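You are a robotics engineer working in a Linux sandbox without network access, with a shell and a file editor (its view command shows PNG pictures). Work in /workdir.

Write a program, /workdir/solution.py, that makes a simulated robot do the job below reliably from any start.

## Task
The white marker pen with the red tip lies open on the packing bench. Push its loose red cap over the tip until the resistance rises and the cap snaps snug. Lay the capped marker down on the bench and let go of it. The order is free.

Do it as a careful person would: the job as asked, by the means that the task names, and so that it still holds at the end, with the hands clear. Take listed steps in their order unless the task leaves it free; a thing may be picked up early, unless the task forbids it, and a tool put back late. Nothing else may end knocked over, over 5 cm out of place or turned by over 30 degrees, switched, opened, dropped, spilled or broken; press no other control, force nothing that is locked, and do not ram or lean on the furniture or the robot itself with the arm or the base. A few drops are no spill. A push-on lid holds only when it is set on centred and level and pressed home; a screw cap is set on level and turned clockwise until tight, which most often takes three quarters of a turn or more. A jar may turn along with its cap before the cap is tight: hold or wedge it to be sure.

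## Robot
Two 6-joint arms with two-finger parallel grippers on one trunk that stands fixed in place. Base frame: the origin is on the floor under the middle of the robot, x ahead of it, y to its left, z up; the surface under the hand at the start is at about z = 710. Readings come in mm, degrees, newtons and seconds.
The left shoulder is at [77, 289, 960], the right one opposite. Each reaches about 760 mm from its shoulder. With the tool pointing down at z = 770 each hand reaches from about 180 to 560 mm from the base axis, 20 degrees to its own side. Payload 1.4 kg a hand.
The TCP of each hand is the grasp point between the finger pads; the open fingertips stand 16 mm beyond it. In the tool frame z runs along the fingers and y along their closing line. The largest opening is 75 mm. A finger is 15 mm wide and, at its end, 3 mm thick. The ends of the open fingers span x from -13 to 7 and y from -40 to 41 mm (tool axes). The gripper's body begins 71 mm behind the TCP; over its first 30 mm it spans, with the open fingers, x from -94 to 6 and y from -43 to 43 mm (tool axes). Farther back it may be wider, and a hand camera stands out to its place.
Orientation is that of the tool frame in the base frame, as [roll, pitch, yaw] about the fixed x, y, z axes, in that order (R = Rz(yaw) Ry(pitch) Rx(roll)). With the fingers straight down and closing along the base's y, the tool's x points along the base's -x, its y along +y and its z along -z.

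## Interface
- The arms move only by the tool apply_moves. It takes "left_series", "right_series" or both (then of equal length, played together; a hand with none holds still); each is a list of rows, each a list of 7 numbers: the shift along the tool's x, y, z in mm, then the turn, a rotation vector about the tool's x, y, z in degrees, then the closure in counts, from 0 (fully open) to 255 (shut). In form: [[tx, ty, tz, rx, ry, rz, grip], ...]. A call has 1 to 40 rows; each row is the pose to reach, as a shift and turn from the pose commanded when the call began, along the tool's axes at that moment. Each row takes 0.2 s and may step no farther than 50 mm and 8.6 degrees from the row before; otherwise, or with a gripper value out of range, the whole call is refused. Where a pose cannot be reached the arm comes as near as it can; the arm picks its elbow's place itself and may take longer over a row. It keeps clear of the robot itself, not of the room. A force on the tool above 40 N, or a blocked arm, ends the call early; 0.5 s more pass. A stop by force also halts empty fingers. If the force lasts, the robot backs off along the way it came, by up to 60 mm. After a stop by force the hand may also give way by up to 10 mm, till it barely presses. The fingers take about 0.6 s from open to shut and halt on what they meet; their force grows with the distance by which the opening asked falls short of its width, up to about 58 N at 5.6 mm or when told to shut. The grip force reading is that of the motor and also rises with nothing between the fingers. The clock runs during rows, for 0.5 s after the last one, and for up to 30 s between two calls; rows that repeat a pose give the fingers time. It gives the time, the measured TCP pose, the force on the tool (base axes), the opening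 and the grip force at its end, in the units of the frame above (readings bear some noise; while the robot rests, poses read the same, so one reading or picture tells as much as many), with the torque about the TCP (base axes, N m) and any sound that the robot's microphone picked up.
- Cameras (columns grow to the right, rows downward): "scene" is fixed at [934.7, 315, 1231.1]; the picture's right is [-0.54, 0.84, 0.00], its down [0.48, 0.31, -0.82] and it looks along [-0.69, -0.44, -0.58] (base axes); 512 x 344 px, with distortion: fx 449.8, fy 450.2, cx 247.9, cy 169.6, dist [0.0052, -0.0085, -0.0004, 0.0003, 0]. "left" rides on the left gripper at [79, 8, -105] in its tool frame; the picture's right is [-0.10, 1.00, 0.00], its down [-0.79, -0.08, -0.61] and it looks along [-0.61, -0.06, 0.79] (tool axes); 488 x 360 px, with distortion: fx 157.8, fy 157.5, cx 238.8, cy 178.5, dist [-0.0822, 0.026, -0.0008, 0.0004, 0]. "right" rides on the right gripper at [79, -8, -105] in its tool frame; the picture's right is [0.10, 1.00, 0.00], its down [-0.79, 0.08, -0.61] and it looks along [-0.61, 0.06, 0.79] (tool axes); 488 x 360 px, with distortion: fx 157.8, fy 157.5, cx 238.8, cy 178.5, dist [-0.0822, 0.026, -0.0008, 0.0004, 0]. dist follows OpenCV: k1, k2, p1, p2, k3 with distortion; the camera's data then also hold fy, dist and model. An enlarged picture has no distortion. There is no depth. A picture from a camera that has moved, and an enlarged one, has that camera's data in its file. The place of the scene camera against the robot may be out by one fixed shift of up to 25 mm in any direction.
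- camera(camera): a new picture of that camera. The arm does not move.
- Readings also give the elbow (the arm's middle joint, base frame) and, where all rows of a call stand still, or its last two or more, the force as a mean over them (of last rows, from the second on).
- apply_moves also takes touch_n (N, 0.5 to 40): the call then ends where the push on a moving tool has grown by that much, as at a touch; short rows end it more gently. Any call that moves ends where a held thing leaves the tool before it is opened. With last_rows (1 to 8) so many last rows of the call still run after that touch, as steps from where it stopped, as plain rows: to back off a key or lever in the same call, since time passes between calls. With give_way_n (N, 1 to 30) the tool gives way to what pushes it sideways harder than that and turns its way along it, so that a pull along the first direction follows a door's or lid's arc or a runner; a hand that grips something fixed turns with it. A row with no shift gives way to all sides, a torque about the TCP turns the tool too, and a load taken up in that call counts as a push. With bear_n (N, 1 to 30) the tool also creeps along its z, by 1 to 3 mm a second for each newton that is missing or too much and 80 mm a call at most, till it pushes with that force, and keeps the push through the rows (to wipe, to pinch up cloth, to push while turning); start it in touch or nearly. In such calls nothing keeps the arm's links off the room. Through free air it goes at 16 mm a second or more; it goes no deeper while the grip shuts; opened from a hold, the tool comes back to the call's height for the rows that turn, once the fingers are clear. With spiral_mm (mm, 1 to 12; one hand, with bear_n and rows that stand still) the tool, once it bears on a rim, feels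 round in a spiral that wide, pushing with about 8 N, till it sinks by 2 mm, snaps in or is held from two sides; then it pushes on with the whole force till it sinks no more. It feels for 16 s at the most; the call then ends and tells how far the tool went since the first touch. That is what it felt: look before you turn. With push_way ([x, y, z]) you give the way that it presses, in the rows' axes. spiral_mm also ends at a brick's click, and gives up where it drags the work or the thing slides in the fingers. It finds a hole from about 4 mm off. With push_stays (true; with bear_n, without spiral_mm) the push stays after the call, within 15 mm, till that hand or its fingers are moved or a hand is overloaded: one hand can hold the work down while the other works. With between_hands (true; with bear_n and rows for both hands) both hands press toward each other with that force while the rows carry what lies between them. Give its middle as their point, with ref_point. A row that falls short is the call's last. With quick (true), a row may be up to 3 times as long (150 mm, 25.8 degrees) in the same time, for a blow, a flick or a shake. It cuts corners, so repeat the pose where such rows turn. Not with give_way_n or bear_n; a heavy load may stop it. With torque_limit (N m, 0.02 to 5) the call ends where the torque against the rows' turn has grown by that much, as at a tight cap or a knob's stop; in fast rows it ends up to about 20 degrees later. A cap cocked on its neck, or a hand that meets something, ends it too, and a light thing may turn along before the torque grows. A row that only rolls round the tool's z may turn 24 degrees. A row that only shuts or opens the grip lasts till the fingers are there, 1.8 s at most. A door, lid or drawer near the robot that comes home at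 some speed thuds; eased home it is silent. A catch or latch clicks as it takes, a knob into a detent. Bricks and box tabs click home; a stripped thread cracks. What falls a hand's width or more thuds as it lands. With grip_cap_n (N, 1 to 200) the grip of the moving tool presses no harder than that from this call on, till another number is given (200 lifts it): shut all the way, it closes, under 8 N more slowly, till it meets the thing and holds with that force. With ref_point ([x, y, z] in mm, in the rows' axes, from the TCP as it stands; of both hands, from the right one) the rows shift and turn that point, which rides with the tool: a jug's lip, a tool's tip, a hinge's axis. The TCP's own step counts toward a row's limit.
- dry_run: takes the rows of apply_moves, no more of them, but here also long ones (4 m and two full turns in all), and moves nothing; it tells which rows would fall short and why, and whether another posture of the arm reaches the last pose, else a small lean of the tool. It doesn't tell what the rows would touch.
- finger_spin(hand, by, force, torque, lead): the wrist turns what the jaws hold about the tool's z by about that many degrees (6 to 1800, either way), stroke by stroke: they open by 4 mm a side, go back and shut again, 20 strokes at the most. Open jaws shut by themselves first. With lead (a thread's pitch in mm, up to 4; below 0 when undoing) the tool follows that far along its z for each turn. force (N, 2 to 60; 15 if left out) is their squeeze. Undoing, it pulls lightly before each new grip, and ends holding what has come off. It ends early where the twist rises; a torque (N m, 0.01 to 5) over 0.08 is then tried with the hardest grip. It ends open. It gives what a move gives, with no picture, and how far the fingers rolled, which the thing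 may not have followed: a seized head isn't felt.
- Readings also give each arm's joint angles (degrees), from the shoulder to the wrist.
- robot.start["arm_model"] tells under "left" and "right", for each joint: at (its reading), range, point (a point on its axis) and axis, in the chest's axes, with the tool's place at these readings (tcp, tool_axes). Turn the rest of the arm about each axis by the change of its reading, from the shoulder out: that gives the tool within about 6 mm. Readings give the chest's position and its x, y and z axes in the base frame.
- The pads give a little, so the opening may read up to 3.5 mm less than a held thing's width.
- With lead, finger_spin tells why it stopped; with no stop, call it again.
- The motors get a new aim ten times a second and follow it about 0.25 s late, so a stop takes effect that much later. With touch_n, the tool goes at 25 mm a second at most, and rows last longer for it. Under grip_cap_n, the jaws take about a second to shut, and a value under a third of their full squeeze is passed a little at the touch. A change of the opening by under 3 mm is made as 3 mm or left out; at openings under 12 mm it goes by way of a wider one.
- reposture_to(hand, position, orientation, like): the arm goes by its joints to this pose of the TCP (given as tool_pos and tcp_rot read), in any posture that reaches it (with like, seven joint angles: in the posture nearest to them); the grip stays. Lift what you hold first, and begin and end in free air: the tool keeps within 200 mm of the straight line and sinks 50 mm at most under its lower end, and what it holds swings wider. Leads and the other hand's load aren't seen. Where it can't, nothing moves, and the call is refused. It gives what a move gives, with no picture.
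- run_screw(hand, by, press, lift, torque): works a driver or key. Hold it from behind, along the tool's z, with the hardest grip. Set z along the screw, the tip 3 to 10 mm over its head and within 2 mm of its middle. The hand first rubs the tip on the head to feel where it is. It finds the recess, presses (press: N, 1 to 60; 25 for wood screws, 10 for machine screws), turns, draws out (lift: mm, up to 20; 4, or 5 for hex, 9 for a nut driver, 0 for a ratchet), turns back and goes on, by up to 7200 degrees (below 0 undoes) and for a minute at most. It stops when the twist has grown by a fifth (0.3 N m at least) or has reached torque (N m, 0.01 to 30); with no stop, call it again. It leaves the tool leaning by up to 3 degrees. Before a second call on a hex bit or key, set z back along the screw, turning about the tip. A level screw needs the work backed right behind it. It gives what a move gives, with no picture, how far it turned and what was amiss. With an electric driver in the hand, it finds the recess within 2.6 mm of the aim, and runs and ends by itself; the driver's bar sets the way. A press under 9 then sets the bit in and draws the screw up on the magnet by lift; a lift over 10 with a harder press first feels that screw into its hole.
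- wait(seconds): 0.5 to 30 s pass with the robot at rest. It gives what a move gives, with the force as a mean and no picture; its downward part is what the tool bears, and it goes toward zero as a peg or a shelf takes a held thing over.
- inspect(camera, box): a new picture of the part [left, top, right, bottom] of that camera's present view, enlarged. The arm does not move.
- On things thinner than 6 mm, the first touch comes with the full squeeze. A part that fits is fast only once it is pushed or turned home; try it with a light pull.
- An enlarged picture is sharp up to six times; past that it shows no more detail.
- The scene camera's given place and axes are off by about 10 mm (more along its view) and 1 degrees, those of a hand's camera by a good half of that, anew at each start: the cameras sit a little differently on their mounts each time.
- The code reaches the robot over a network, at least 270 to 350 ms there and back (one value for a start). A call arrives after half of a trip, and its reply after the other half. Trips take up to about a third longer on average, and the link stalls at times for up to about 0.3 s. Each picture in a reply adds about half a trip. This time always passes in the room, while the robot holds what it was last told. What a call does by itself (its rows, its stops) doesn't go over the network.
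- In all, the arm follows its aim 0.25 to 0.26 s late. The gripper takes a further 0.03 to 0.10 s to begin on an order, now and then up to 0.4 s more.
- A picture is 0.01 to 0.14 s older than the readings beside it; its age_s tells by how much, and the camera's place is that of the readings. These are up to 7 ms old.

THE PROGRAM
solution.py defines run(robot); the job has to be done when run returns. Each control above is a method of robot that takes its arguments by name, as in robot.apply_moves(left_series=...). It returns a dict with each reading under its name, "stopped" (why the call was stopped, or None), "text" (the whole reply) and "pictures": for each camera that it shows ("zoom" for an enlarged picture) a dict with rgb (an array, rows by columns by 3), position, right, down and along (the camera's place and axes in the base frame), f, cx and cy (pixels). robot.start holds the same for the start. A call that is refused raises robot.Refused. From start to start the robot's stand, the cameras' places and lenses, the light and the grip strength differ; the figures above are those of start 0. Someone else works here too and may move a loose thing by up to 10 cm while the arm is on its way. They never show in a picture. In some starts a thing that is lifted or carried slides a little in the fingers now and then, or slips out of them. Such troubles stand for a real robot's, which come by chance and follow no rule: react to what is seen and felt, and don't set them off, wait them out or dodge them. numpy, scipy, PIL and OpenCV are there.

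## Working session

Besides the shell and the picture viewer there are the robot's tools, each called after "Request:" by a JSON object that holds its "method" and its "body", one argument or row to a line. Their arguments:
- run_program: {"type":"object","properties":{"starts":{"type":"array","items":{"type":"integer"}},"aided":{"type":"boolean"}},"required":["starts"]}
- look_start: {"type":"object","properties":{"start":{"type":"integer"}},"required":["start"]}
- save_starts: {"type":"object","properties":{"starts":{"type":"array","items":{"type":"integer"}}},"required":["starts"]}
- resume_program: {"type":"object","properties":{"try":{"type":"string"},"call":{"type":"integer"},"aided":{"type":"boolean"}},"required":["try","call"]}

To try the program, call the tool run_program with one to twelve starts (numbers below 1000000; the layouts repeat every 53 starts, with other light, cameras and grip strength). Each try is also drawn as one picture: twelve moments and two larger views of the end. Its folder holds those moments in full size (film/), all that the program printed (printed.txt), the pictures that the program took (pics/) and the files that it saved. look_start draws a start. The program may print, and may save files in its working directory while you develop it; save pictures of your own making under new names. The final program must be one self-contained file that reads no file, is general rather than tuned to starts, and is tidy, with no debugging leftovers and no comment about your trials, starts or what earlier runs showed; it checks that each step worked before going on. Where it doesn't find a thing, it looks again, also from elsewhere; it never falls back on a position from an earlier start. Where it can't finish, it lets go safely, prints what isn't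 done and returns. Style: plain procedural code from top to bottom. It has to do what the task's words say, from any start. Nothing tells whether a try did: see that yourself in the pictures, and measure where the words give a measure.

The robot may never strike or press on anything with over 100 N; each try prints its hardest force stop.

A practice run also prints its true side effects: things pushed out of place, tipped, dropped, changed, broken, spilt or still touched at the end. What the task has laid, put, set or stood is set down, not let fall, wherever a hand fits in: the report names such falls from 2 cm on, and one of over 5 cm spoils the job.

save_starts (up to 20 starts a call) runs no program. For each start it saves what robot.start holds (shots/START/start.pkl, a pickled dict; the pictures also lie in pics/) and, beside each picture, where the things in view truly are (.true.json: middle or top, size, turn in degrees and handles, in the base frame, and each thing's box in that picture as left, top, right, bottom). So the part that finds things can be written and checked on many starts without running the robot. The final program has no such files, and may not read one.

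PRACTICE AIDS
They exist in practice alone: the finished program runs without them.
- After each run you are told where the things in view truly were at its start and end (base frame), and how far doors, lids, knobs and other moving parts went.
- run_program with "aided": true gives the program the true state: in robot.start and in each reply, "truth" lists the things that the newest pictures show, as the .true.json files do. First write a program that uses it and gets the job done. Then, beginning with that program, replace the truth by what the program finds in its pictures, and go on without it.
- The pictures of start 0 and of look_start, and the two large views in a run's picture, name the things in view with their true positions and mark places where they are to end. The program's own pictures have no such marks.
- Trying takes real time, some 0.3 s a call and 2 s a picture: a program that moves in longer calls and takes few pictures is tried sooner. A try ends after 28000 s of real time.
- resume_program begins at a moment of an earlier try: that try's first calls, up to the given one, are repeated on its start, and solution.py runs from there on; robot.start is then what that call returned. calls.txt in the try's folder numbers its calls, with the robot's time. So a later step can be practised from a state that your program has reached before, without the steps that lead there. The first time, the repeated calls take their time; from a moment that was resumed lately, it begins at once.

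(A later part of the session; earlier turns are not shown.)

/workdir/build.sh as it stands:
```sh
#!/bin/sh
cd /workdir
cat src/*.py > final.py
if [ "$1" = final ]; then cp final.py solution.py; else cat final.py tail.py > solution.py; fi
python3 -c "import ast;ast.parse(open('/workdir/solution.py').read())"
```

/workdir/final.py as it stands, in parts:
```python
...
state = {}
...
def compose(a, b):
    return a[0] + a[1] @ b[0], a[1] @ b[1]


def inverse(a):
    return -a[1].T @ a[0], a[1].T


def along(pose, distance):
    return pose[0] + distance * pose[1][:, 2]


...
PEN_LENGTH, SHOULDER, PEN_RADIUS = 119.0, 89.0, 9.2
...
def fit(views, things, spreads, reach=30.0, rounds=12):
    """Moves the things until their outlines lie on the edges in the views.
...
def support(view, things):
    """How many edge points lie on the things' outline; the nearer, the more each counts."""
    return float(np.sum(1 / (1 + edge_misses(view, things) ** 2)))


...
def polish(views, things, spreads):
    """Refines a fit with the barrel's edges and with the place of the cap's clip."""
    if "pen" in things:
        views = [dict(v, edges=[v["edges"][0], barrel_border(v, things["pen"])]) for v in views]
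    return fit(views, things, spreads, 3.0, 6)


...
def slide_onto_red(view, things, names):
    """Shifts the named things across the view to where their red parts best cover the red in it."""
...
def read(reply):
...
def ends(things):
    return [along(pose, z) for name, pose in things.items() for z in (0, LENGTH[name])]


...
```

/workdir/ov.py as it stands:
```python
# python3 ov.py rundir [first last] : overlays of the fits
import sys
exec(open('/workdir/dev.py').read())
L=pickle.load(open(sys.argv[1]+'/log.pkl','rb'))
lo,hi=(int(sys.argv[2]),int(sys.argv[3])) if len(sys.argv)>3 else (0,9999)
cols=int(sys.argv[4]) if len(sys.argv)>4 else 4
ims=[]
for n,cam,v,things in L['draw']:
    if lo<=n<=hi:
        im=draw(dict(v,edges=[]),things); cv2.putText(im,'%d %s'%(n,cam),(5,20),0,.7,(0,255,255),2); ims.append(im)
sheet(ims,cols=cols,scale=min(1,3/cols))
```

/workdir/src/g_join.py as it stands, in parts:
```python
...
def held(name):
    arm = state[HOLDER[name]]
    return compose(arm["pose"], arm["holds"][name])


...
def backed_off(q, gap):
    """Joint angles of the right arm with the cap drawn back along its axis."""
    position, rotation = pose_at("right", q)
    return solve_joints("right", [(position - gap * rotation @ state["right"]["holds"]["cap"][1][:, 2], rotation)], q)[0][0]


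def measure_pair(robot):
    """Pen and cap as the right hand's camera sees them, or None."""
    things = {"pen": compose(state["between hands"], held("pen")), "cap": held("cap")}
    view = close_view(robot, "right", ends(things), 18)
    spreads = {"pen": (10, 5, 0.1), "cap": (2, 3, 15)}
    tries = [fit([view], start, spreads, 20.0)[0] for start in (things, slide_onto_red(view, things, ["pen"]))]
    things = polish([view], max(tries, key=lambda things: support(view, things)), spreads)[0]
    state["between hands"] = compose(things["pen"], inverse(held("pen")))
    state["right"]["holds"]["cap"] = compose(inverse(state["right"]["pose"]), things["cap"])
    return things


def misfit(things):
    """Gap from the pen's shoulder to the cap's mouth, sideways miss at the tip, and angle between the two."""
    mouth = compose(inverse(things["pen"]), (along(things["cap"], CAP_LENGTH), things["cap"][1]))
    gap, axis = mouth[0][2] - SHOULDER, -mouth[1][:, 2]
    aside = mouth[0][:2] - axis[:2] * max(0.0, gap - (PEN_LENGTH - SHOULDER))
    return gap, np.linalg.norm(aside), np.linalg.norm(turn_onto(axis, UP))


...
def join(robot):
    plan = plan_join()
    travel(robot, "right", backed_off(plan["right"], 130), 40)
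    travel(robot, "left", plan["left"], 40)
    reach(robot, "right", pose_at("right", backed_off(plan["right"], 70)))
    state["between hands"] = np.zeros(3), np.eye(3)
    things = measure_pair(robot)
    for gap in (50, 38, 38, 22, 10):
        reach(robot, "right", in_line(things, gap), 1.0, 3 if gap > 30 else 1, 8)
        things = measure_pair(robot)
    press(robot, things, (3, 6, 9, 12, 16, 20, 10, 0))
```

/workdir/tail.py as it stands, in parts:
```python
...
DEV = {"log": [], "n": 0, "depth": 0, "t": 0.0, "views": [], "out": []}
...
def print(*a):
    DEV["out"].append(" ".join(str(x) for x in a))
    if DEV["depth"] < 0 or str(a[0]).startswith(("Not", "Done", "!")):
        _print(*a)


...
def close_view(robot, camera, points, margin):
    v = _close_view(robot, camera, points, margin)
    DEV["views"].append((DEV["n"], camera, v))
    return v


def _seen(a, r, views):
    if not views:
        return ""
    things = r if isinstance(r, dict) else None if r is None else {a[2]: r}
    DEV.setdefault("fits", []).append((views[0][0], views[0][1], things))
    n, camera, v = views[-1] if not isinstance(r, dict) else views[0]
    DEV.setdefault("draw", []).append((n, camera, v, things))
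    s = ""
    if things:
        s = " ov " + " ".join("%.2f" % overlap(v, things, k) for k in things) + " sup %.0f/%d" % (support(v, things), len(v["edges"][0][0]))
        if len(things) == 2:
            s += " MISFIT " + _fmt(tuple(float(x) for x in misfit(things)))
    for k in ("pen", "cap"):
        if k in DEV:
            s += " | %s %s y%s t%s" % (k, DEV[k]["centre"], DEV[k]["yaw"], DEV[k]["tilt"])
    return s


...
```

View /workdir/runs/008_start0/film.png

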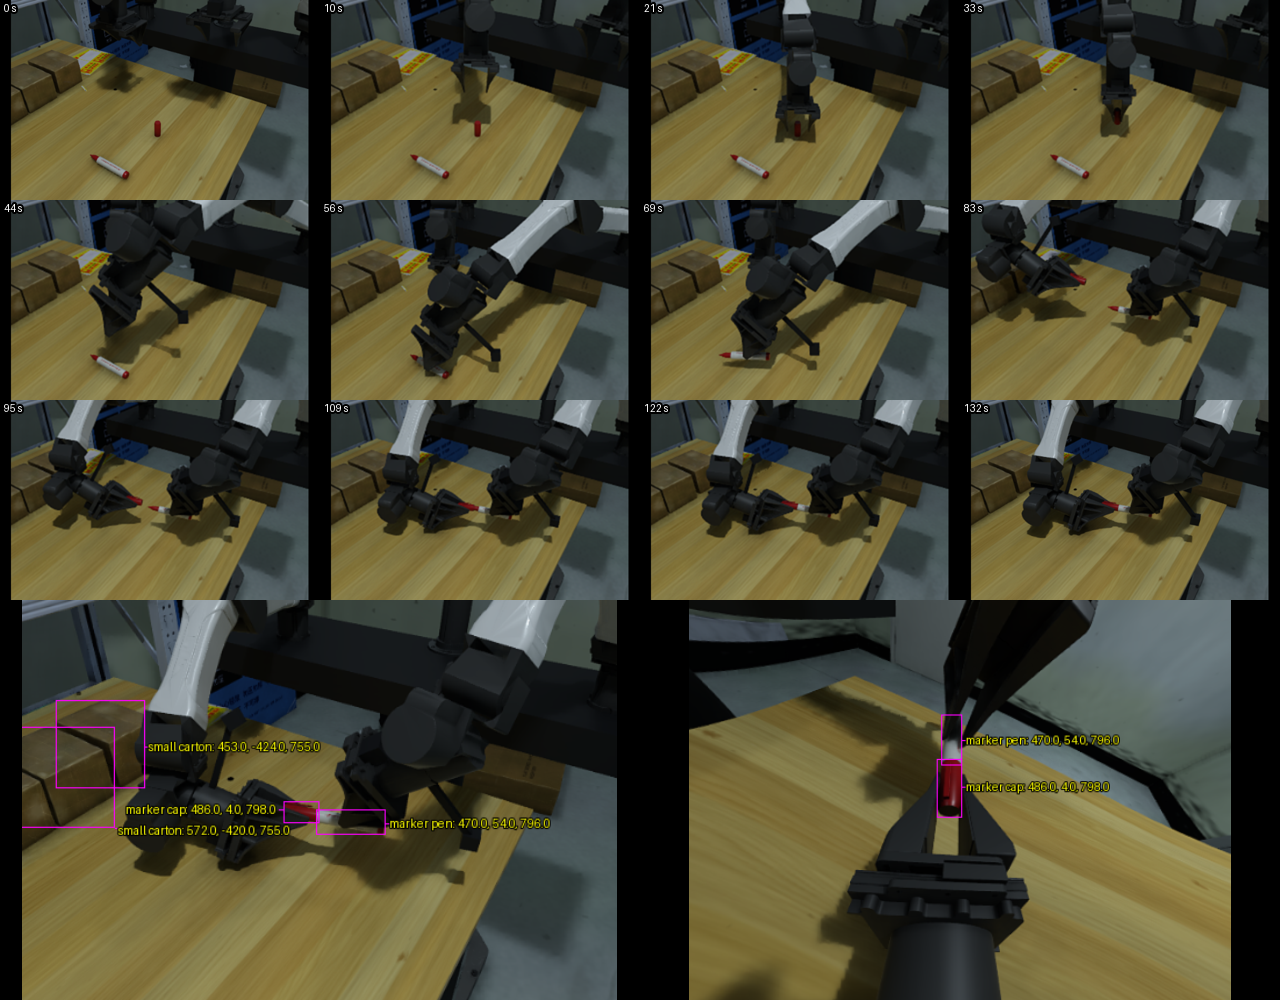

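View /workdir/m.png

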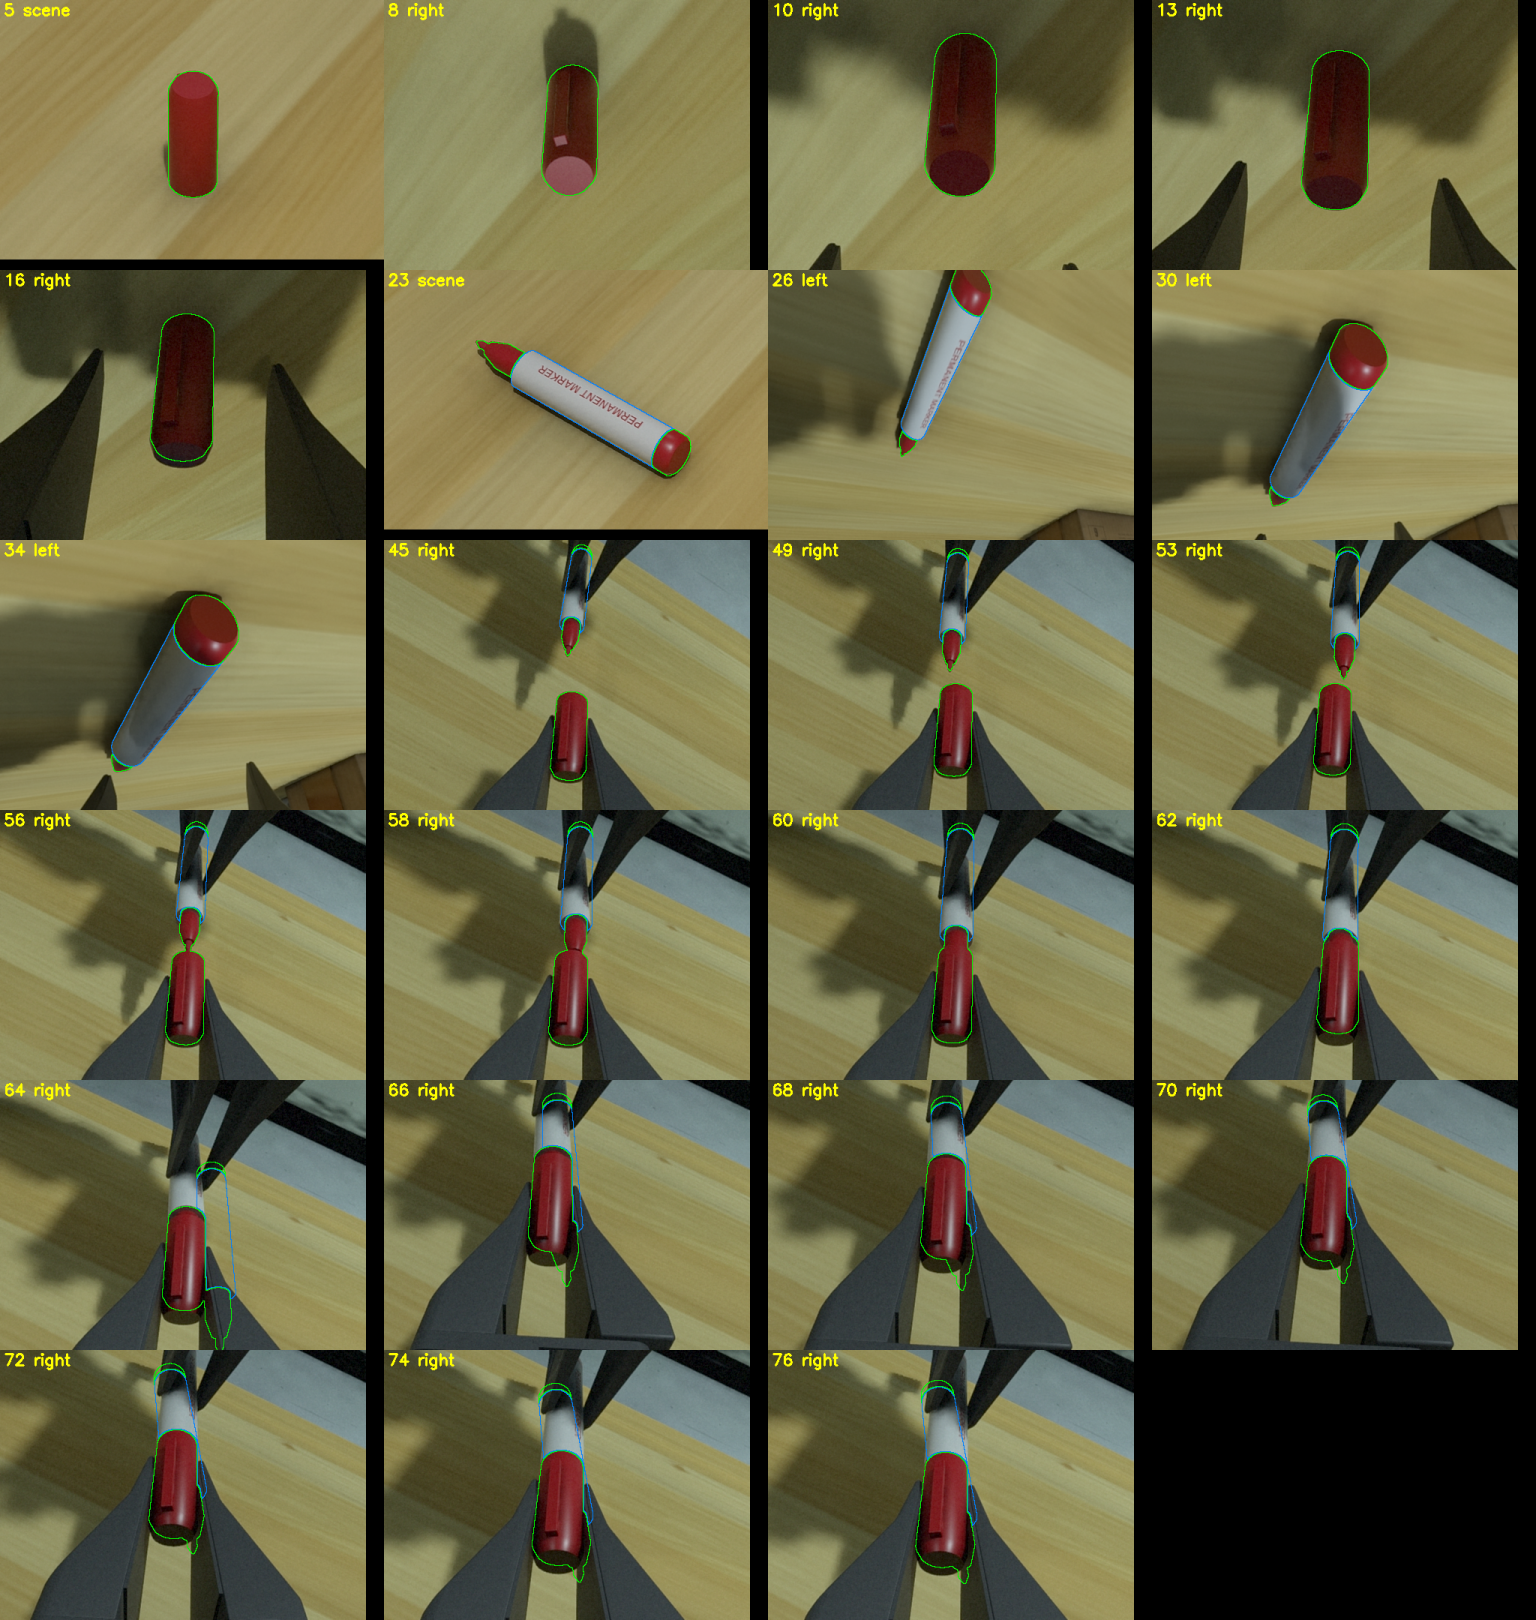

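```bash
cd /workdir && python3 - <<'E'
import pickle
L=pickle.load(open('runs/008_start0/log.pkl','rb'))
for n,name,kw,r in L['log']:
    if n in (67,69): print(n,r['text'],[k for k in r])
    if n>=61 and name=='apply_moves': print(n,r['left_wrist_force'],r['right_wrist_force'],r['left_width'],r['right_width'],r['left_gripper_force'],r['right_gripper_force'],len(r['text']))
E
head -30 runs/008_start0/calls.txt | cut -c1-200 | tail -5
```

```text
61 [-2.5, 3.9, -0.5] [1.6, -5.2, -1.0] 16.3 17.1 58.1 34.6 809
63 [0.4, 5.1, -1.3] [-1.8, -5.6, -0.4] 16.3 17.1 58.0 35.2 807
65 [0.0, 7.9, -1.9] [7.6, -8.2, -3.5] 16.3 17.1 58.3 34.7 805
67 t: 119.7
left_tool_pos: [468.1, 62.5, 809.3]
left_tcp_rot: [-161.1, 54.4, 121.5]
left_wrist_force: [-3.9, 10.8, -2.2]
left_ft_torque: [0.42, 0.1, 0.04]
left_width: 16.3
left_gripper_force: 57.9
left_joint angles: [16.9, 39.4, 0.0, 105.3, 1.9, 41.2, -35.9]
left_elbow: [239.9, 244.9, 1164.0]
right_tool_pos: [479.2, 11.3, 797.8]
right_tcp_rot: [146.8, -69.2, 141.6]
right_wrist_force: [4.8, -9.0, -0.9]
right_ft_torque: [-0.22, -0.11, 0.0]
right_width: 17.1
right_gripper_force: 34.8
right_joint angles: [17.4, 79.5, 0.0, 54.8, 43.3, 17.3, 80.8]
right_elbow: [326.9, -216.0, 1008.1]
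left joints allow a turn about the tool's z of: [80.0, -160.0]
right joints allow a turn about the tool's z of: [30.0, -210.0]
chest position: [-0.0, 0.1, 960.1]
chest axes: [[1.0, 0.0, 0.0], [0.0, 1.0, 0.0], [0.0, 0.0, 1.0]] ['stopped', 'text', 't', 'left_tool_pos', 'left_tcp_rot', 'left_wrist_force', 'left_ft_torque', 'left_width', 'left_gripper_force', 'left_joint angles', 'left_elbow', 'right_tool_pos', 'right_tcp_rot', 'right_wrist_force', 'right_ft_torque', 'right_width', 'right_gripper_force', 'right_joint angles', 'right_elbow', "left joints allow a turn about the tool's z of", "right joints allow a turn about the tool's z of", 'chest position', 'chest axes', 'truth', 'pictures']
67 [-3.9, 10.8, -2.2] [4.8, -9.0, -0.9] 16.3 17.1 57.9 34.8 807
69 t: 122.4
left_tool_pos: [469.1, 60.5, 812.0]
left_tcp_rot: [-160.9, 55.3, 121.4]
left_wrist_force: [-3.8, 13.5, -1.5]
left_ft_torque: [0.46, 0.22, 0.07]
left_width: 16.3
left_gripper_force: 58.1
left_joint angles: [17.0, 39.4, 0.0, 105.3, 1.4, 40.5, -35.7]
left_elbow: [238.8, 245.0, 1164.1]
right_tool_pos: [477.1, 13.1, 800.2]
right_tcp_rot: [145.7, -69.6, 143.0]
right_wrist_force: [-4.8, -11.7, 1.9]
right_ft_torque: [-0.11, -0.06, -0.02]
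right_width: 17.1
right_gripper_force: 34.6
right_joint angles: [17.7, 79.2, 0.0, 55.2, 43.4, 16.8, 80.5]
right_elbow: [326.1, -214.9, 1009.0]
left joints allow a turn about the tool's z of: [80.0, -160.0]
right joints allow a turn about the tool's z of: [30.0, -210.0]
chest position: [-0.0, 0.1, 960.1]
chest axes: [[1.0, 0.0, 0.0], [0.0, 1.0, 0.0], [0.0, 0.0, 1.0]] ['stopped', 'text', 't', 'left_tool_pos', 'left_tcp_rot', 'left_wrist_force', 'left_ft_torque', 'left_width', 'left_gripper_force', 'left_joint angles', 'left_elbow', 'right_tool_pos', 'right_tcp_rot', 'right_wrist_force', 'right_ft_torque', 'right_width', 'right_gripper_force', 'right_joint angles', 'right_elbow', "left joints allow a turn about the tool's z of", "right joints allow a turn about the tool's z of", 'chest position', 'chest axes', 'truth', 'pictures']
69 [-3.8, 13.5, -1.5] [-4.8, -11.7, 1.9] 16.3 17.1 58.1 34.6 811
71 [-6.6, 17.6, -2.3] [9.3, -15.5, -1.4] 16.3 17.1 58.2 35.0 823
73 [-2.2, 9.4, 1.9] [10.2, -8.4, -3.9] 16.3 17.1 58.1 34.2 808
75 [0.9, 0.4, 1.8] [-11.0, -0.6, 2.8] 16.3 17.1 58.1 35.1 806
26 45.1 s inspect
27 48.3 s apply_moves
28 49.8 s apply_moves
29 51.3 s apply_moves
30 51.7 s inspect
```

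```bash
cd /workdir && python3 - <<'E'
s=open('src/g_join.py').read()
a=s.index('def measure_pair'); b=s.index('def misfit')
s=s[:a]+'''def measure_pair(robot, apart=False):
    """Pen and cap as the right hand's camera and the scene camera see them."""
    things = {"pen": compose(state["between hands"], held("pen")), "cap": held("cap")}
    front = [along(things["pen"], 50), along(things["pen"], PEN_LENGTH), *ends({"cap": things["cap"]})]
    views = [close_view(robot, "right", front, 22), close_view(robot, "scene", front, 45 if apart else 25)]
    spreads = {"pen": (10, 4, 0.1), "cap": (2, 2, 15)} if apart else {"pen": (3, 2, 0.1), "cap": (1.5, 1.5, 5)}
    if apart:
        tries = [fit(views[:1], start, spreads, 20.0)[0] for start in (things, slide_onto_red(views[0], things, ["pen"]))]
        best = max(tries, key=lambda things: support(views[0], things))
        things["pen"] = things["pen"][0] + along(best["pen"], 105) - along(things["pen"], 105), things["pen"][1]
    shift = slide_onto_red(views[1], {"cap": things["cap"]}, ["cap"])["cap"][0] - things["cap"][0]
    views[1]["pose"] = views[1]["pose"][0] - shift, views[1]["pose"][1]
    things, views = fit(views, things, spreads, 20.0 if apart else 8.0)
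    things, views = polish(views, things, spreads)
    state["scene"]["pose"] = views[1]["pose"]
    state["views"] = views
    state["between hands"] = compose(things["pen"], inverse(held("pen")))
    state["right"]["holds"]["cap"] = compose(inverse(state["right"]["pose"]), things["cap"])
    return things


'''+s[b:]
s=s.replace('''    things = measure_pair(robot)
    for gap''','''    things = measure_pair(robot, True)
    for gap''').replace('''else 1, 8)
        things = measure_pair(robot)''','''else 1, 8)
        things = measure_pair(robot, gap > 45)''').replace('(3, 6, 9, 12, 16, 20, 10, 0)','(4, 8, 10, 12, 14, 16, 24, 10, 0, -4, -8, -12, -16, -20)')
open('src/g_join.py','w').write(s)
s=open('tail.py').read()
s=s.replace('''    DEV.setdefault("draw", []).append((n, camera, v, things))
''','''    DEV.setdefault("draw", []).append((n, camera, v, things))
    if isinstance(r, dict) and len(state.get("views", ())) > 1:
        DEV["draw"].append((n + 1, "scene", state["views"][1], things))
''').replace('''s += " | %s %s y%s t%s"''','''s += " | %s %s y%s t%s"''').replace('''    return s


def _arm''','''    if "pen" in DEV and "cap" in DEV and things and len(things) == 2:
        s += " TRUEGAP %.1f" % (np.linalg.norm(np.array(DEV["pen"]["centre"]) - DEV["cap"]["centre"]) - 52.5)
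    return s


def _arm''')
open('tail.py','w').write(s)
E
./build.sh
```

```text
(no output)
```

Request:
{"method": "run_program", "body": {
  "starts": [1,2,3],
  "aided": true
}}

```text
start 1: the program ran to its end; ended at 150 s after 104 calls; force stops 0; side effects: red marker is still touched; red marker/cap is still touched; picture: runs/009_start1/film.png
truly, at the start (base frame, mm): marker pen middle [601.0, 40.0, 719.0], turned 180.0 degrees; packing bench top [840.0, -55.0, 710.0], turned 180.0 degrees; marker cap middle [440.0, 79.0, 733.0], turned 180.0 degrees; paper strip middle [383.0, -265.0, 711.0], its own corners [[388.0, -246.0, 710.0], [373.0, -283.0, 710.0], [378.0, -285.0, 710.0], [393.0, -248.0, 710.0]], 100% lying open; small carton middle [403.0, -374.0, 755.0], turned -180.0 degrees; fragile label middle [265.0, -351.0, 713.0], turned -169.0 degrees; sheet end middle [309.0, -372.0, 712.0], turned to 0.0 degrees (shut -120.0, open 120.0); sheet end middle [306.0, -382.0, 712.0], turned to 0.0 degrees (shut -120.0, open 120.0); label sheet middle [226.0, -389.0, 712.0], turned -169.0 degrees; fragile label middle [175.0, -369.0, 713.0], turned -169.0 degrees; label sheet middle [221.0, -388.0, 712.0], turned -176.0 degrees; small carton middle [522.0, -370.0, 755.0], turned 179.0 degrees; fragile label middle [268.0, -414.0, 712.0], turned -176.0 degrees; sheet end middle [309.0, -422.0, 711.0], turned to 0.0 degrees (shut -120.0, open 120.0); sheet end middle [319.0, -426.0, 710.0], turned to -0.0 degrees (shut -120.0, open 120.0); label sheet middle [224.0, -419.0, 711.0], turned -2.0 degrees
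truly, at the end (base frame, mm): marker pen middle [350.0, 110.0, 731.0], turned -159.0 degrees; packing bench top [840.0, -55.0, 710.0], turned 180.0 degrees; marker cap middle [459.0, -31.0, 800.0], turned 60.0 degrees; paper strip middle [383.0, -265.0, 711.0], its own corners [[388.0, -246.0, 710.0], [373.0, -283.0, 710.0], [378.0, -285.0, 710.0], [393.0, -248.0, 710.0]], 100% lying open; small carton middle [522.0, -370.0, 755.0], turned 179.0 degrees; small carton middle [403.0, -374.0, 755.0], turned -180.0 degrees; sheet end middle [309.0, -372.0, 712.0], turned to 0.0 degrees (shut -120.0, open 120.0); small carton middle [634.0, -371.0, 755.0], turned 179.0 degrees; fragile label middle [265.0, -351.0, 713.0], turned -169.0 degrees; label sheet middle [226.0, -389.0, 712.0], turned -169.0 degrees; packing carton right flap middle [880.0, -130.0, 866.0], turned to 5.0 degrees (shut -90.0, open 60.0); label sheet middle [221.0, -388.0, 712.0], turned -176.0 degrees
truly, parts that move: sheet end turns from -120 (shut) to 120 (open) degrees: 0 at the start, 0 to 0 on the way, 0 at the end; sheet end turns from -120 (shut) to 120 (open) degrees: 0 at the start, 0 to 0 on the way, 0 at the end; sheet end turns from -120 (shut) to 120 (open) degrees: 0 at the start, 0 to 0 on the way, 0 at the end; sheet end turns from -120 (shut) to 120 (open) degrees: -0 at the start, -0 to -0 on the way, -0 at the end; packing carton right flap turns from -90 (shut) to 60 (open) degrees: 5 at the start, 5 to 5 on the way, 5 at the end; packing carton front flap turns from -90 (shut) to 60 (open) degrees: 6 at the start, 6 to 6 on the way, 6 at the end; sheet end turns from -120 (shut) to 120 (open) degrees: 0 at the start, 0 to 0 on the way, 0 at the end; sheet end turns from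 -120 (shut) to 120 (open) degrees: 0 at the start, 0 to 0 on the way, 0 at the end
calls 104 t 148.9 real 125

start 2: the program ran to its end; ended at 146 s after 101 calls; force stops 0; side effects: red marker is still touched; red marker/cap is still touched; picture: runs/009_start2/film.png
truly, at the start (base frame, mm): marker pen middle [601.0, -10.0, 719.0], turned 180.0 degrees; marker cap middle [440.0, 29.0, 733.0], turned 180.0 degrees; paper strip middle [383.0, -315.0, 711.0], its own corners [[388.0, -296.0, 710.0], [373.0, -333.0, 710.0], [378.0, -335.0, 710.0], [393.0, -298.0, 710.0]], 100% lying open; small carton middle [403.0, -424.0, 755.0], turned -180.0 degrees; fragile label middle [265.0, -401.0, 713.0], turned -169.0 degrees; sheet end middle [309.0, -422.0, 712.0], turned to 0.0 degrees (shut -120.0, open 120.0); sheet end middle [306.0, -432.0, 712.0], turned to 0.0 degrees (shut -120.0, open 120.0); fragile label middle [175.0, -419.0, 713.0], turned -169.0 degrees; label sheet middle [226.0, -439.0, 712.0], turned -169.0 degrees; label sheet middle [221.0, -438.0, 712.0], turned -176.0 degrees; small carton middle [522.0, -420.0, 755.0], turned 179.0 degrees; fragile label middle [268.0, -464.0, 712.0], turned -176.0 degrees; sheet end middle [309.0, -472.0, 711.0], turned to 0.0 degrees (shut -120.0, open 120.0); sheet end middle [319.0, -476.0, 710.0], turned to -0.0 degrees (shut -120.0, open 120.0); label sheet middle [224.0, -469.0, 711.0], turned -2.0 degrees; label sheet middle [234.0, -474.0, 710.0], turned -1.0 degrees
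truly, at the end (base frame, mm): marker pen middle [348.0, 109.0, 741.0], turned -157.0 degrees; packing bench top [840.0, -105.0, 710.0], turned 180.0 degrees; marker cap middle [454.0, -27.0, 807.0], turned 46.0 degrees; paper strip middle [383.0, -315.0, 711.0], its own corners [[388.0, -296.0, 710.0], [373.0, -333.0, 710.0], [378.0, -335.0, 710.0], [393.0, -298.0, 710.0]], 100% lying open; small carton middle [522.0, -420.0, 755.0], turned 179.0 degrees; small carton middle [403.0, -424.0, 755.0], turned -180.0 degrees; fragile label middle [265.0, -401.0, 713.0], turned -169.0 degrees; sheet end middle [309.0, -422.0, 712.0], turned to 0.0 degrees (shut -120.0, open 120.0); small carton middle [634.0, -421.0, 755.0], turned 179.0 degrees
truly, parts that move: sheet end turns from -120 (shut) to 120 (open) degrees: 0 at the start, 0 to 0 on the way, 0 at the end; sheet end turns from -120 (shut) to 120 (open) degrees: 0 at the start, 0 to 0 on the way, 0 at the end; sheet end turns from -120 (shut) to 120 (open) degrees: 0 at the start, 0 to 0 on the way, 0 at the end; sheet end turns from -120 (shut) to 120 (open) degrees: -0 at the start, -0 to -0 on the way, -0 at the end; packing carton right flap turns from -90 (shut) to 60 (open) degrees: 5 at the start, 5 to 5 on the way, 5 at the end; sheet end turns from -120 (shut) to 120 (open) degrees: 0 at the start, 0 to 0 on the way, 0 at the end; packing carton front flap turns from -90 (shut) to 60 (open) degrees: 6 at the start, 6 to 6 on the way, 6 at the end
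calls 101 t 144.9 real 124

start 3: the program ran to its end; ended at 139 s after 100 calls; force stops 0; side effects: red marker is still touched; red marker/cap is still touched; picture: runs/009_start3/film.png
truly, at the start (base frame, mm): marker pen middle [651.0, -10.0, 719.0], turned 180.0 degrees; packing bench top [890.0, -105.0, 710.0], turned 180.0 degrees; marker cap middle [490.0, 29.0, 733.0], turned 180.0 degrees; paper strip middle [433.0, -315.0, 711.0], its own corners [[438.0, -296.0, 710.0], [423.0, -333.0, 710.0], [428.0, -335.0, 710.0], [443.0, -298.0, 710.0]], 100% lying open; fragile label middle [315.0, -401.0, 713.0], turned -169.0 degrees; sheet end middle [359.0, -422.0, 712.0], turned to 0.0 degrees (shut -120.0, open 120.0); small carton middle [453.0, -424.0, 755.0], turned -180.0 degrees; fragile label middle [225.0, -419.0, 713.0], turned -169.0 degrees; label sheet middle [276.0, -439.0, 712.0], turned -169.0 degrees; label sheet middle [271.0, -438.0, 712.0], turned -176.0 degrees; fragile label middle [318.0, -464.0, 712.0], turned -176.0 degrees; sheet end middle [186.0, -444.0, 712.0], turned to 0.0 degrees (shut -120.0, open 120.0); label sheet middle [274.0, -469.0, 711.0], turned -2.0 degrees; sheet end middle [193.0, -456.0, 712.0], turned to 0.0 degrees (shut -120.0, open 120.0); label sheet middle [284.0, -474.0, 710.0], turned -1.0 degrees; sheet end middle [359.0, -472.0, 711.0], turned to 0.0 degrees (shut -120.0, open 120.0)
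truly, at the end (base frame, mm): marker pen middle [612.0, 7.0, 753.0], turned 162.0 degrees; packing bench top [890.0, -105.0, 710.0], turned 180.0 degrees; marker cap middle [548.0, -50.0, 790.0], turned -135.0 degrees; paper strip middle [433.0, -315.0, 711.0], its own corners [[438.0, -296.0, 710.0], [423.0, -333.0, 710.0], [428.0, -335.0, 710.0], [443.0, -298.0, 710.0]], 100% lying open; small carton middle [572.0, -420.0, 755.0], turned 179.0 degrees; small carton middle [453.0, -424.0, 755.0], turned -180.0 degrees; packing carton right flap middle [930.0, -180.0, 866.0], turned to 5.0 degrees (shut -90.0, open 60.0); small carton middle [684.0, -421.0, 755.0], turned 179.0 degrees; sheet end middle [359.0, -422.0, 712.0], turned to 0.0 degrees (shut -120.0, open 120.0); fragile label middle [315.0, -401.0, 713.0], turned -169.0 degrees; packing carton front flap middle [1015.0, -120.0, 870.0], turned to 6.0 degrees (shut -90.0, open 60.0)
truly, parts that move: sheet end turns from -120 (shut) to 120 (open) degrees: 0 at the start, 0 to 0 on the way, 0 at the end; sheet end turns from -120 (shut) to 120 (open) degrees: 0 at the start, 0 to 0 on the way, 0 at the end; sheet end turns from -120 (shut) to 120 (open) degrees: 0 at the start, 0 to 0 on the way, 0 at the end; sheet end turns from -120 (shut) to 120 (open) degrees: 0 at the start, 0 to 0 on the way, 0 at the end; sheet end turns from -120 (shut) to 120 (open) degrees: -0 at the start, -0 to -0 on the way, -0 at the end; packing carton right flap turns from -90 (shut) to 60 (open) degrees: 5 at the start, 5 to 5 on the way, 5 at the end; sheet end turns from -120 (shut) to 120 (open) degrees: 0 at the start, 0 to 0 on the way, 0 at the end; packing carton front flap turns from -90 (shut) to 60 (open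) degrees: 6 at the start, 6 to 6 on the way, 6 at the end
! call 89 STOPPED stopped in row 2 (left hand): the arm was blocked (arm near the other arm); the commanded pose is now the measured one
! call 95 STOPPED stopped in row 3 (left hand): the arm was blocked (arm near the other arm); the commanded pose is now the measured one
! call 98 STOPPED stopped in row 2 (left hand): the arm was blocked (arm near the other arm); the commanded pose is now the measured one
calls 100 t 137.6 real 123
```

```bash
cd /workdir && cat > tj.sh <<'E'
#!/bin/sh
# compact join trace
sed -n '/plan_join/,$p' $1/trace.txt | grep -v '^force' | sed -e 's/array//g' -e 's/  */ /g' -e 's/pen: <\[[^]]*\]/pen/' -e 's/cap: <\[[^]]*\]/cap/' -e 's/| pen \[[^]]*\] y[-0-9.]*/| pen/' -e 's/| cap \[[^]]*\] y[-0-9.]*/cap/' -e 's/measure_pair ->//' -e 's/-> True//'
E
chmod +x tj.sh; ./tj.sh runs/009_start1;  ./tj.sh runs/009_start2 | grep MISFIT | sed 's/.*MISFIT//'; ./tj.sh runs/009_start3 | head -20; python3 ov.py runs/009_start3 30 80 6
```

```text
 [35 t59] plan_join -> {left: [ 17.1 34.8 124.3 -16.5 36.6 -28.7], right: [18.6 55.6 88. 28.8 36.5 81. ]} 
 [36 t67] travel right 40  q [ 2.8 60.9 68.3 64.7 37.3 54.3] F [-6. 2. 1.4] w 17.2
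 [37 t70] travel left 40  q [ 17.2 34.4 125.3 -17.3 36.9 -28.3] F [ 4.6 -1. -2.9] w 16.5
 [39 t74] reach right  q [ 9.8 57.1 79.9 47.9 36.2 66.1] F [ 3.2 -0.2 -1.9] w 17.2 err [-2.4 -0.9 -0.9] [-0.1 0.5 0. ]
 [41 t74] measure_pair True -> {pen az-70.2 el12.0>, cap az109.5 el-17.3>} ov 0.79 0.86 sup 104/225 MISFIT (77.9 12.1 5.3) | pen t77 cap t71 TRUEGAP 78.4
 [44 t82] reach right 1.0 3 8  q [12.6 61.1 78.7 42.6 30.7 70.8] F [ 1.9 0.1 -1.6] w 17.2 err [-2.7 -1.2 -4.1] [-0.1 0.7 -0.3]
 [46 t82] measure_pair True -> {pen az-70.4 el8.4>, cap az109.9 el-11.1>} ov 0.86 0.83 sup 144/261 MISFIT (47.3 4.7 2.6) | pen t77 cap t77 TRUEGAP 47.1
 [49 t88] reach right 1.0 3 8  q [13.6 62.2 79.3 39.5 27.9 73.3] F [-3.6 0.3 2.2] w 17.2 err [-0.8 0.2 -2.2] [ 0.1 0.4 -0. ]
 [51 t88] measure_pair False -> {pen az-69.8 el8.1>, cap az109.8 el-8.2>} ov 0.84 0.81 sup 138/281 MISFIT (38.5 2.4 0.5) | pen t77 cap t80 TRUEGAP 38.3
 [54 t94] reach right 1.0 3 8  q [13.8 62.2 78.7 40.3 27.9 72.5] F [ 1.2 -0.7 0.6] w 17.2 err [ 0.7 0.7 -0.1] [ 0.2 -0.5 0.1]
 [56 t94] measure_pair False -> {pen az-69.8 el8.1>, cap az110.1 el-7.5>} ov 0.85 0.81 sup 131/269 MISFIT (38.5 1.0 0.6) | pen t77 cap t79 TRUEGAP 37.8
 [57 t97] reach right 1.0 1 8  q [15.9 61.6 80.7 35.5 28.1 76.3] F [ 3.2 -1.3 -1.8] w 17.2 err [ 0.1 0.4 -1. ] [0.2 0.2 0.2]
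 [59 t97] measure_pair False -> {pen az-69.6 el7.5>, cap az110.9 el-7.1>} ov 0.81 0.80 sup 113/251 MISFIT (24.4 0.9 0.7) | pen t77 cap t79 TRUEGAP 21.1
 [60 t101] reach right 1.0 1 8  q [17.6 60.2 84.3 29.3 29. 81.1] F [ 5.6 -1. -3.5] w 17.2 err [-0.4 -1.2 -0.6] [-0.3 0.2 -0.1]
 [62 t101] measure_pair False -> {pen az-69.4 el7.7>, cap az110.4 el-7.3>} ov 0.82 0.83 sup 89/224 MISFIT (10.6 0.4 0.5) | pen t77 cap t79 TRUEGAP 7.4
 [65 t105]  {pen az-69.6 el7.8>, cap az110.6 el-7.9>} ov 0.88 0.83 sup 90/232 MISFIT (0.4 0.2 0.3) | pen t77 cap t78 TRUEGAP 0.8
 [68 t108]  {pen az-69.3 el7.7>, cap az110.5 el-8.0>} ov 0.87 0.82 sup 100/276 MISFIT (-1.5 0.1 0.4) | pen t77 cap t78 TRUEGAP 0.7
 [71 t111]  {pen az-69.4 el7.9>, cap az110.5 el-7.8>} ov 0.88 0.81 sup 110/260 MISFIT (-2.7 0.1 0.1) | pen t77 cap t78 TRUEGAP -0.4
 [74 t115]  {pen az-69.3 el7.9>, cap az110.6 el-7.8>} ov 0.87 0.82 sup 98/258 MISFIT (-3.8 0.1 0.2) | pen t77 cap t78 TRUEGAP 0.1
 [77 t118]  {pen az-69.1 el8.0>, cap az111.1 el-8.0>} ov 0.88 0.83 sup 97/230 MISFIT (-4.9 0.2 0.2) | pen t77 cap t77 TRUEGAP -0.2
 [80 t122]  {pen az-69.0 el7.9>, cap az111.0 el-8.0>} ov 0.87 0.82 sup 93/242 MISFIT (-5.5 0.0 0.1) | pen t77 cap t77 TRUEGAP -0.2
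 [83 t125]  {pen az-69.5 el8.7>, cap az111.4 el-7.9>} ov 0.85 0.82 sup 88/236 MISFIT (-9.1 2.4 1.3) | pen t77 cap t77 TRUEGAP -0.4
 [86 t129]  {pen az-69.2 el8.1>, cap az110.7 el-8.2>} ov 0.87 0.82 sup 131/266 MISFIT (-2.8 0.1 0.2) | pen t77 cap t77 TRUEGAP -0.2
 [89 t132]  {pen az-67.8 el7.2>, cap az110.4 el-8.4>} ov 0.87 0.82 sup 95/216 MISFIT (2.1 2.8 2.1) | pen t77 cap t77 TRUEGAP -0.2
 [92 t136]  {pen az-67.7 el6.9>, cap az110.3 el-8.1>} ov 0.86 0.83 sup 90/212 MISFIT (5.2 3.5 2.3) | pen t77 cap t77 TRUEGAP -0.2
 [95 t139]  {pen az-68.4 el6.4>, cap az110.2 el-8.0>} ov 0.86 0.83 sup 90/221 MISFIT (5.1 4.0 2.2) | pen t77 cap t77 TRUEGAP 0.7
 [98 t142]  {pen az-68.3 el5.4>, cap az110.1 el-8.0>} ov 0.86 0.82 sup 88/223 MISFIT (5.6 5.3 3.1) | pen t77 cap t77 TRUEGAP 0.1
 [101 t146]  {pen az-64.6 el-9.5>, cap az104.9 el-9.8>} ov 0.73 0.82 sup 122/214 MISFIT (96.5 62.3 22.0) | pen t92 cap t76 TRUEGAP 108.9
 [104 t149]  {pen az-63.9 el-14.0>, cap az103.9 el-10.6>} ov 0.69 0.81 sup 107/199 MISFIT (118.8 78.1 27.4) | pen t96 cap t76 TRUEGAP 138.6
 [104 t149] press -> None 
[104 t149] join -> None 
 (88.8 9.2 1.9) | pen t76 cap t76 TRUEGAP 89.6
 (53.0 1.1 0.1) | pen t76 cap t77 TRUEGAP 52.7
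 (37.0 1.6 0.6) | pen t76 cap t77 TRUEGAP 37.3
 (38.5 3.7 0.3) | pen t76 cap t77 TRUEGAP 38.7
 (22.0 1.8 0.4) | pen t76 cap t77 TRUEGAP 21.4
 (13.3 0.5 1.0) | pen t76 cap t77 TRUEGAP 11.8
 (-2.0 0.3 1.2) | pen t76 cap t77 TRUEGAP 1.0
 (-3.8 0.2 1.0) | pen t76 cap t77 TRUEGAP 0.7
 (-5.3 0.4 0.4) | pen t76 cap t77 TRUEGAP 0.1
 (-6.5 0.2 0.8) | pen t76 cap t77 TRUEGAP 0.1
 (-7.6 0.4 0.7) | pen t76 cap t77 TRUEGAP 0.1
 (-8.5 0.2 0.4) | pen t76 cap t77 TRUEGAP 0.7
 (-12.9 0.2 0.5) | pen t76 cap t77 TRUEGAP -0.3
 (-6.0 2.0 2.5) | pen t76 cap t77 TRUEGAP 0.1
 (-0.8 2.8 3.9) | pen t77 cap t77 TRUEGAP -0.5
 (2.4 3.1 4.9) | pen t77 cap t77 TRUEGAP 0.7
 (2.7 4.0 5.1) | pen t77 cap t77 TRUEGAP -0.2
 (66.3 34.3 14.8) | pen t86 cap t75 TRUEGAP 69.4
 (88.5 52.8 20.6) | pen t90 cap t75 TRUEGAP 99.8
 (109.7 74.1 25.7) | pen t95 cap t75 TRUEGAP 132.1
 [32 t59] plan_join -> {left: [ 44.7 34.4 108.4 3.7 116. -31.7], right: [ 53.2 80.4 39.8 56.3 148. -50.9]} 
 [33 t68] travel right 40  q [ 39.1 73.5 64.1 18.4 144.3 -74.9] F [-3.7 -3.8 2.5] w 17.0
 [34 t70] travel left 40  q [ 29.4 65. 57.6 13.8 80.6 -31.8] F [ 7.4 -3.1 -1.4] w 16.3
 [35 t72] reach right  q [ 46.2 74.8 56.7 34.2 146.9 -64. ] F [-3.2 -5.3 2.6] w 17.0 err [-1.4 2.5 -0.3] [-0.2 0.2 0.1]
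 [37 t72] measure_pair True -> {pen az-59.8 el1.0>, cap az129.9 el15.4>} ov 0.33 0.89 sup 104/259 MISFIT (-63.7 79.1 19.1) | pen t96 cap t77 TRUEGAP 54.3
 [40 t79] reach right 1.0 3 8  q [ 44.1 78.7 51.3 30.7 149.4 -69.1] F [-4.5 -4.5 1.9] w 17.0 err [-96.3 53.7 10.2] [12.2 5.8 9.4]
 [42 t79] measure_pair True -> {pen az-59.2 el-0.5>, cap az130.7 el12.8>} ov 0.32 0.90 sup 135/284 MISFIT (-50.8 62.9 15.6) | pen t96 cap t80 TRUEGAP 33.2
 [45 t84] reach right 1.0 3 8  q [ 44. 78.6 51.6 30.2 149.5 -69.4] F [-4.4 -4.4 1.9] w 17.0 err [-95.2 45.5 11.8] [10.6 6.1 9.7]
 [47 t84] measure_pair False -> {pen az-59.0 el-1.1>, cap az131.0 el13.3>} ov 0.32 0.90 sup 130/284 MISFIT (-50.9 63.6 15.7) | pen t96 cap t80 TRUEGAP 32.9
 [50 t90] reach right 1.0 3 8  q [ 44. 78.7 51.3 30.5 149.5 -69.2] F [-3.7 -3.9 2.4] w 17.0 err [-96.2 44.9 12.8] [10.6 6.1 9.7]
 [52 t90] measure_pair False -> {pen az-58.6 el-1.4>, cap az130.9 el13.4>} ov 0.32 0.91 sup 132/283 MISFIT (-51.5 63.2 15.3) | pen t96 cap t80 TRUEGAP 32.6
 [53 t92] reach right 1.0 1 8  q [ 44. 78.7 51.3 30.5 149.5 -69.3] F [-3.9 -4.2 1.5] w 17.0 err [-87.9 31.3 13. ] [10.4 6.1 9.3]
 [55 t92] measure_pair False -> {pen az-58.2 el-1.7>, cap az131.5 el13.7>} ov 0.32 0.91 sup 134/286 MISFIT (-51.6 63.0 15.3) | pen t96 cap t80 TRUEGAP 32.9
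 [56 t95] reach right 1.0 1 8  q [ 44. 78.7 51.3 30.5 149.5 -69.3] F [-3.7 -3.1 2.7] w 17.0 err [-82. 20.7 12.8] [10.4 6.1 9.5]
 [58 t95] measure_pair False -> {pen az-58.1 el-2.0>, cap az131.5 el13.9>} ov 0.33 0.90 sup 133/286 MISFIT (-52.0 63.2 15.3) | pen t96 cap t80 TRUEGAP 32.9
 [61 t99]  {pen az-61.1 el2.2>, cap az133.9 el14.1>} ov 0.28 0.91 sup 99/225 MISFIT (-97.7 65.3 22.0) | pen t91 cap t80 TRUEGAP 46.0
 [64 t102]  {pen az-63.6 el7.8>, cap az136.5 el15.1>} ov 0.15 0.90 sup 68/212 MISFIT (-140.1 64.6 30.3) | pen t86 cap t79 TRUEGAP 71.2
 [67 t106]  {pen az-65.0 el9.8>, cap az137.9 el15.9>} ov 0.08 0.89 sup 57/148 MISFIT (-158.4 65.4 34.3) | pen t84 cap t79 TRUEGAP 86.0
 [70 t109]  {pen az-66.6 el12.9>, cap az139.2 el16.2>} ov 0.02 0.87 sup 53/132 MISFIT (-183.4 67.4 38.7) | pen t81 cap t78 TRUEGAP 106.5
 [73 t112]  {pen az-68.4 el15.3>, cap az140.6 el16.5>} ov 0.00 0.88 sup 51/104 MISFIT (-206.7 69.6 42.7) | pen t79 cap t78 TRUEGAP 126.1
```

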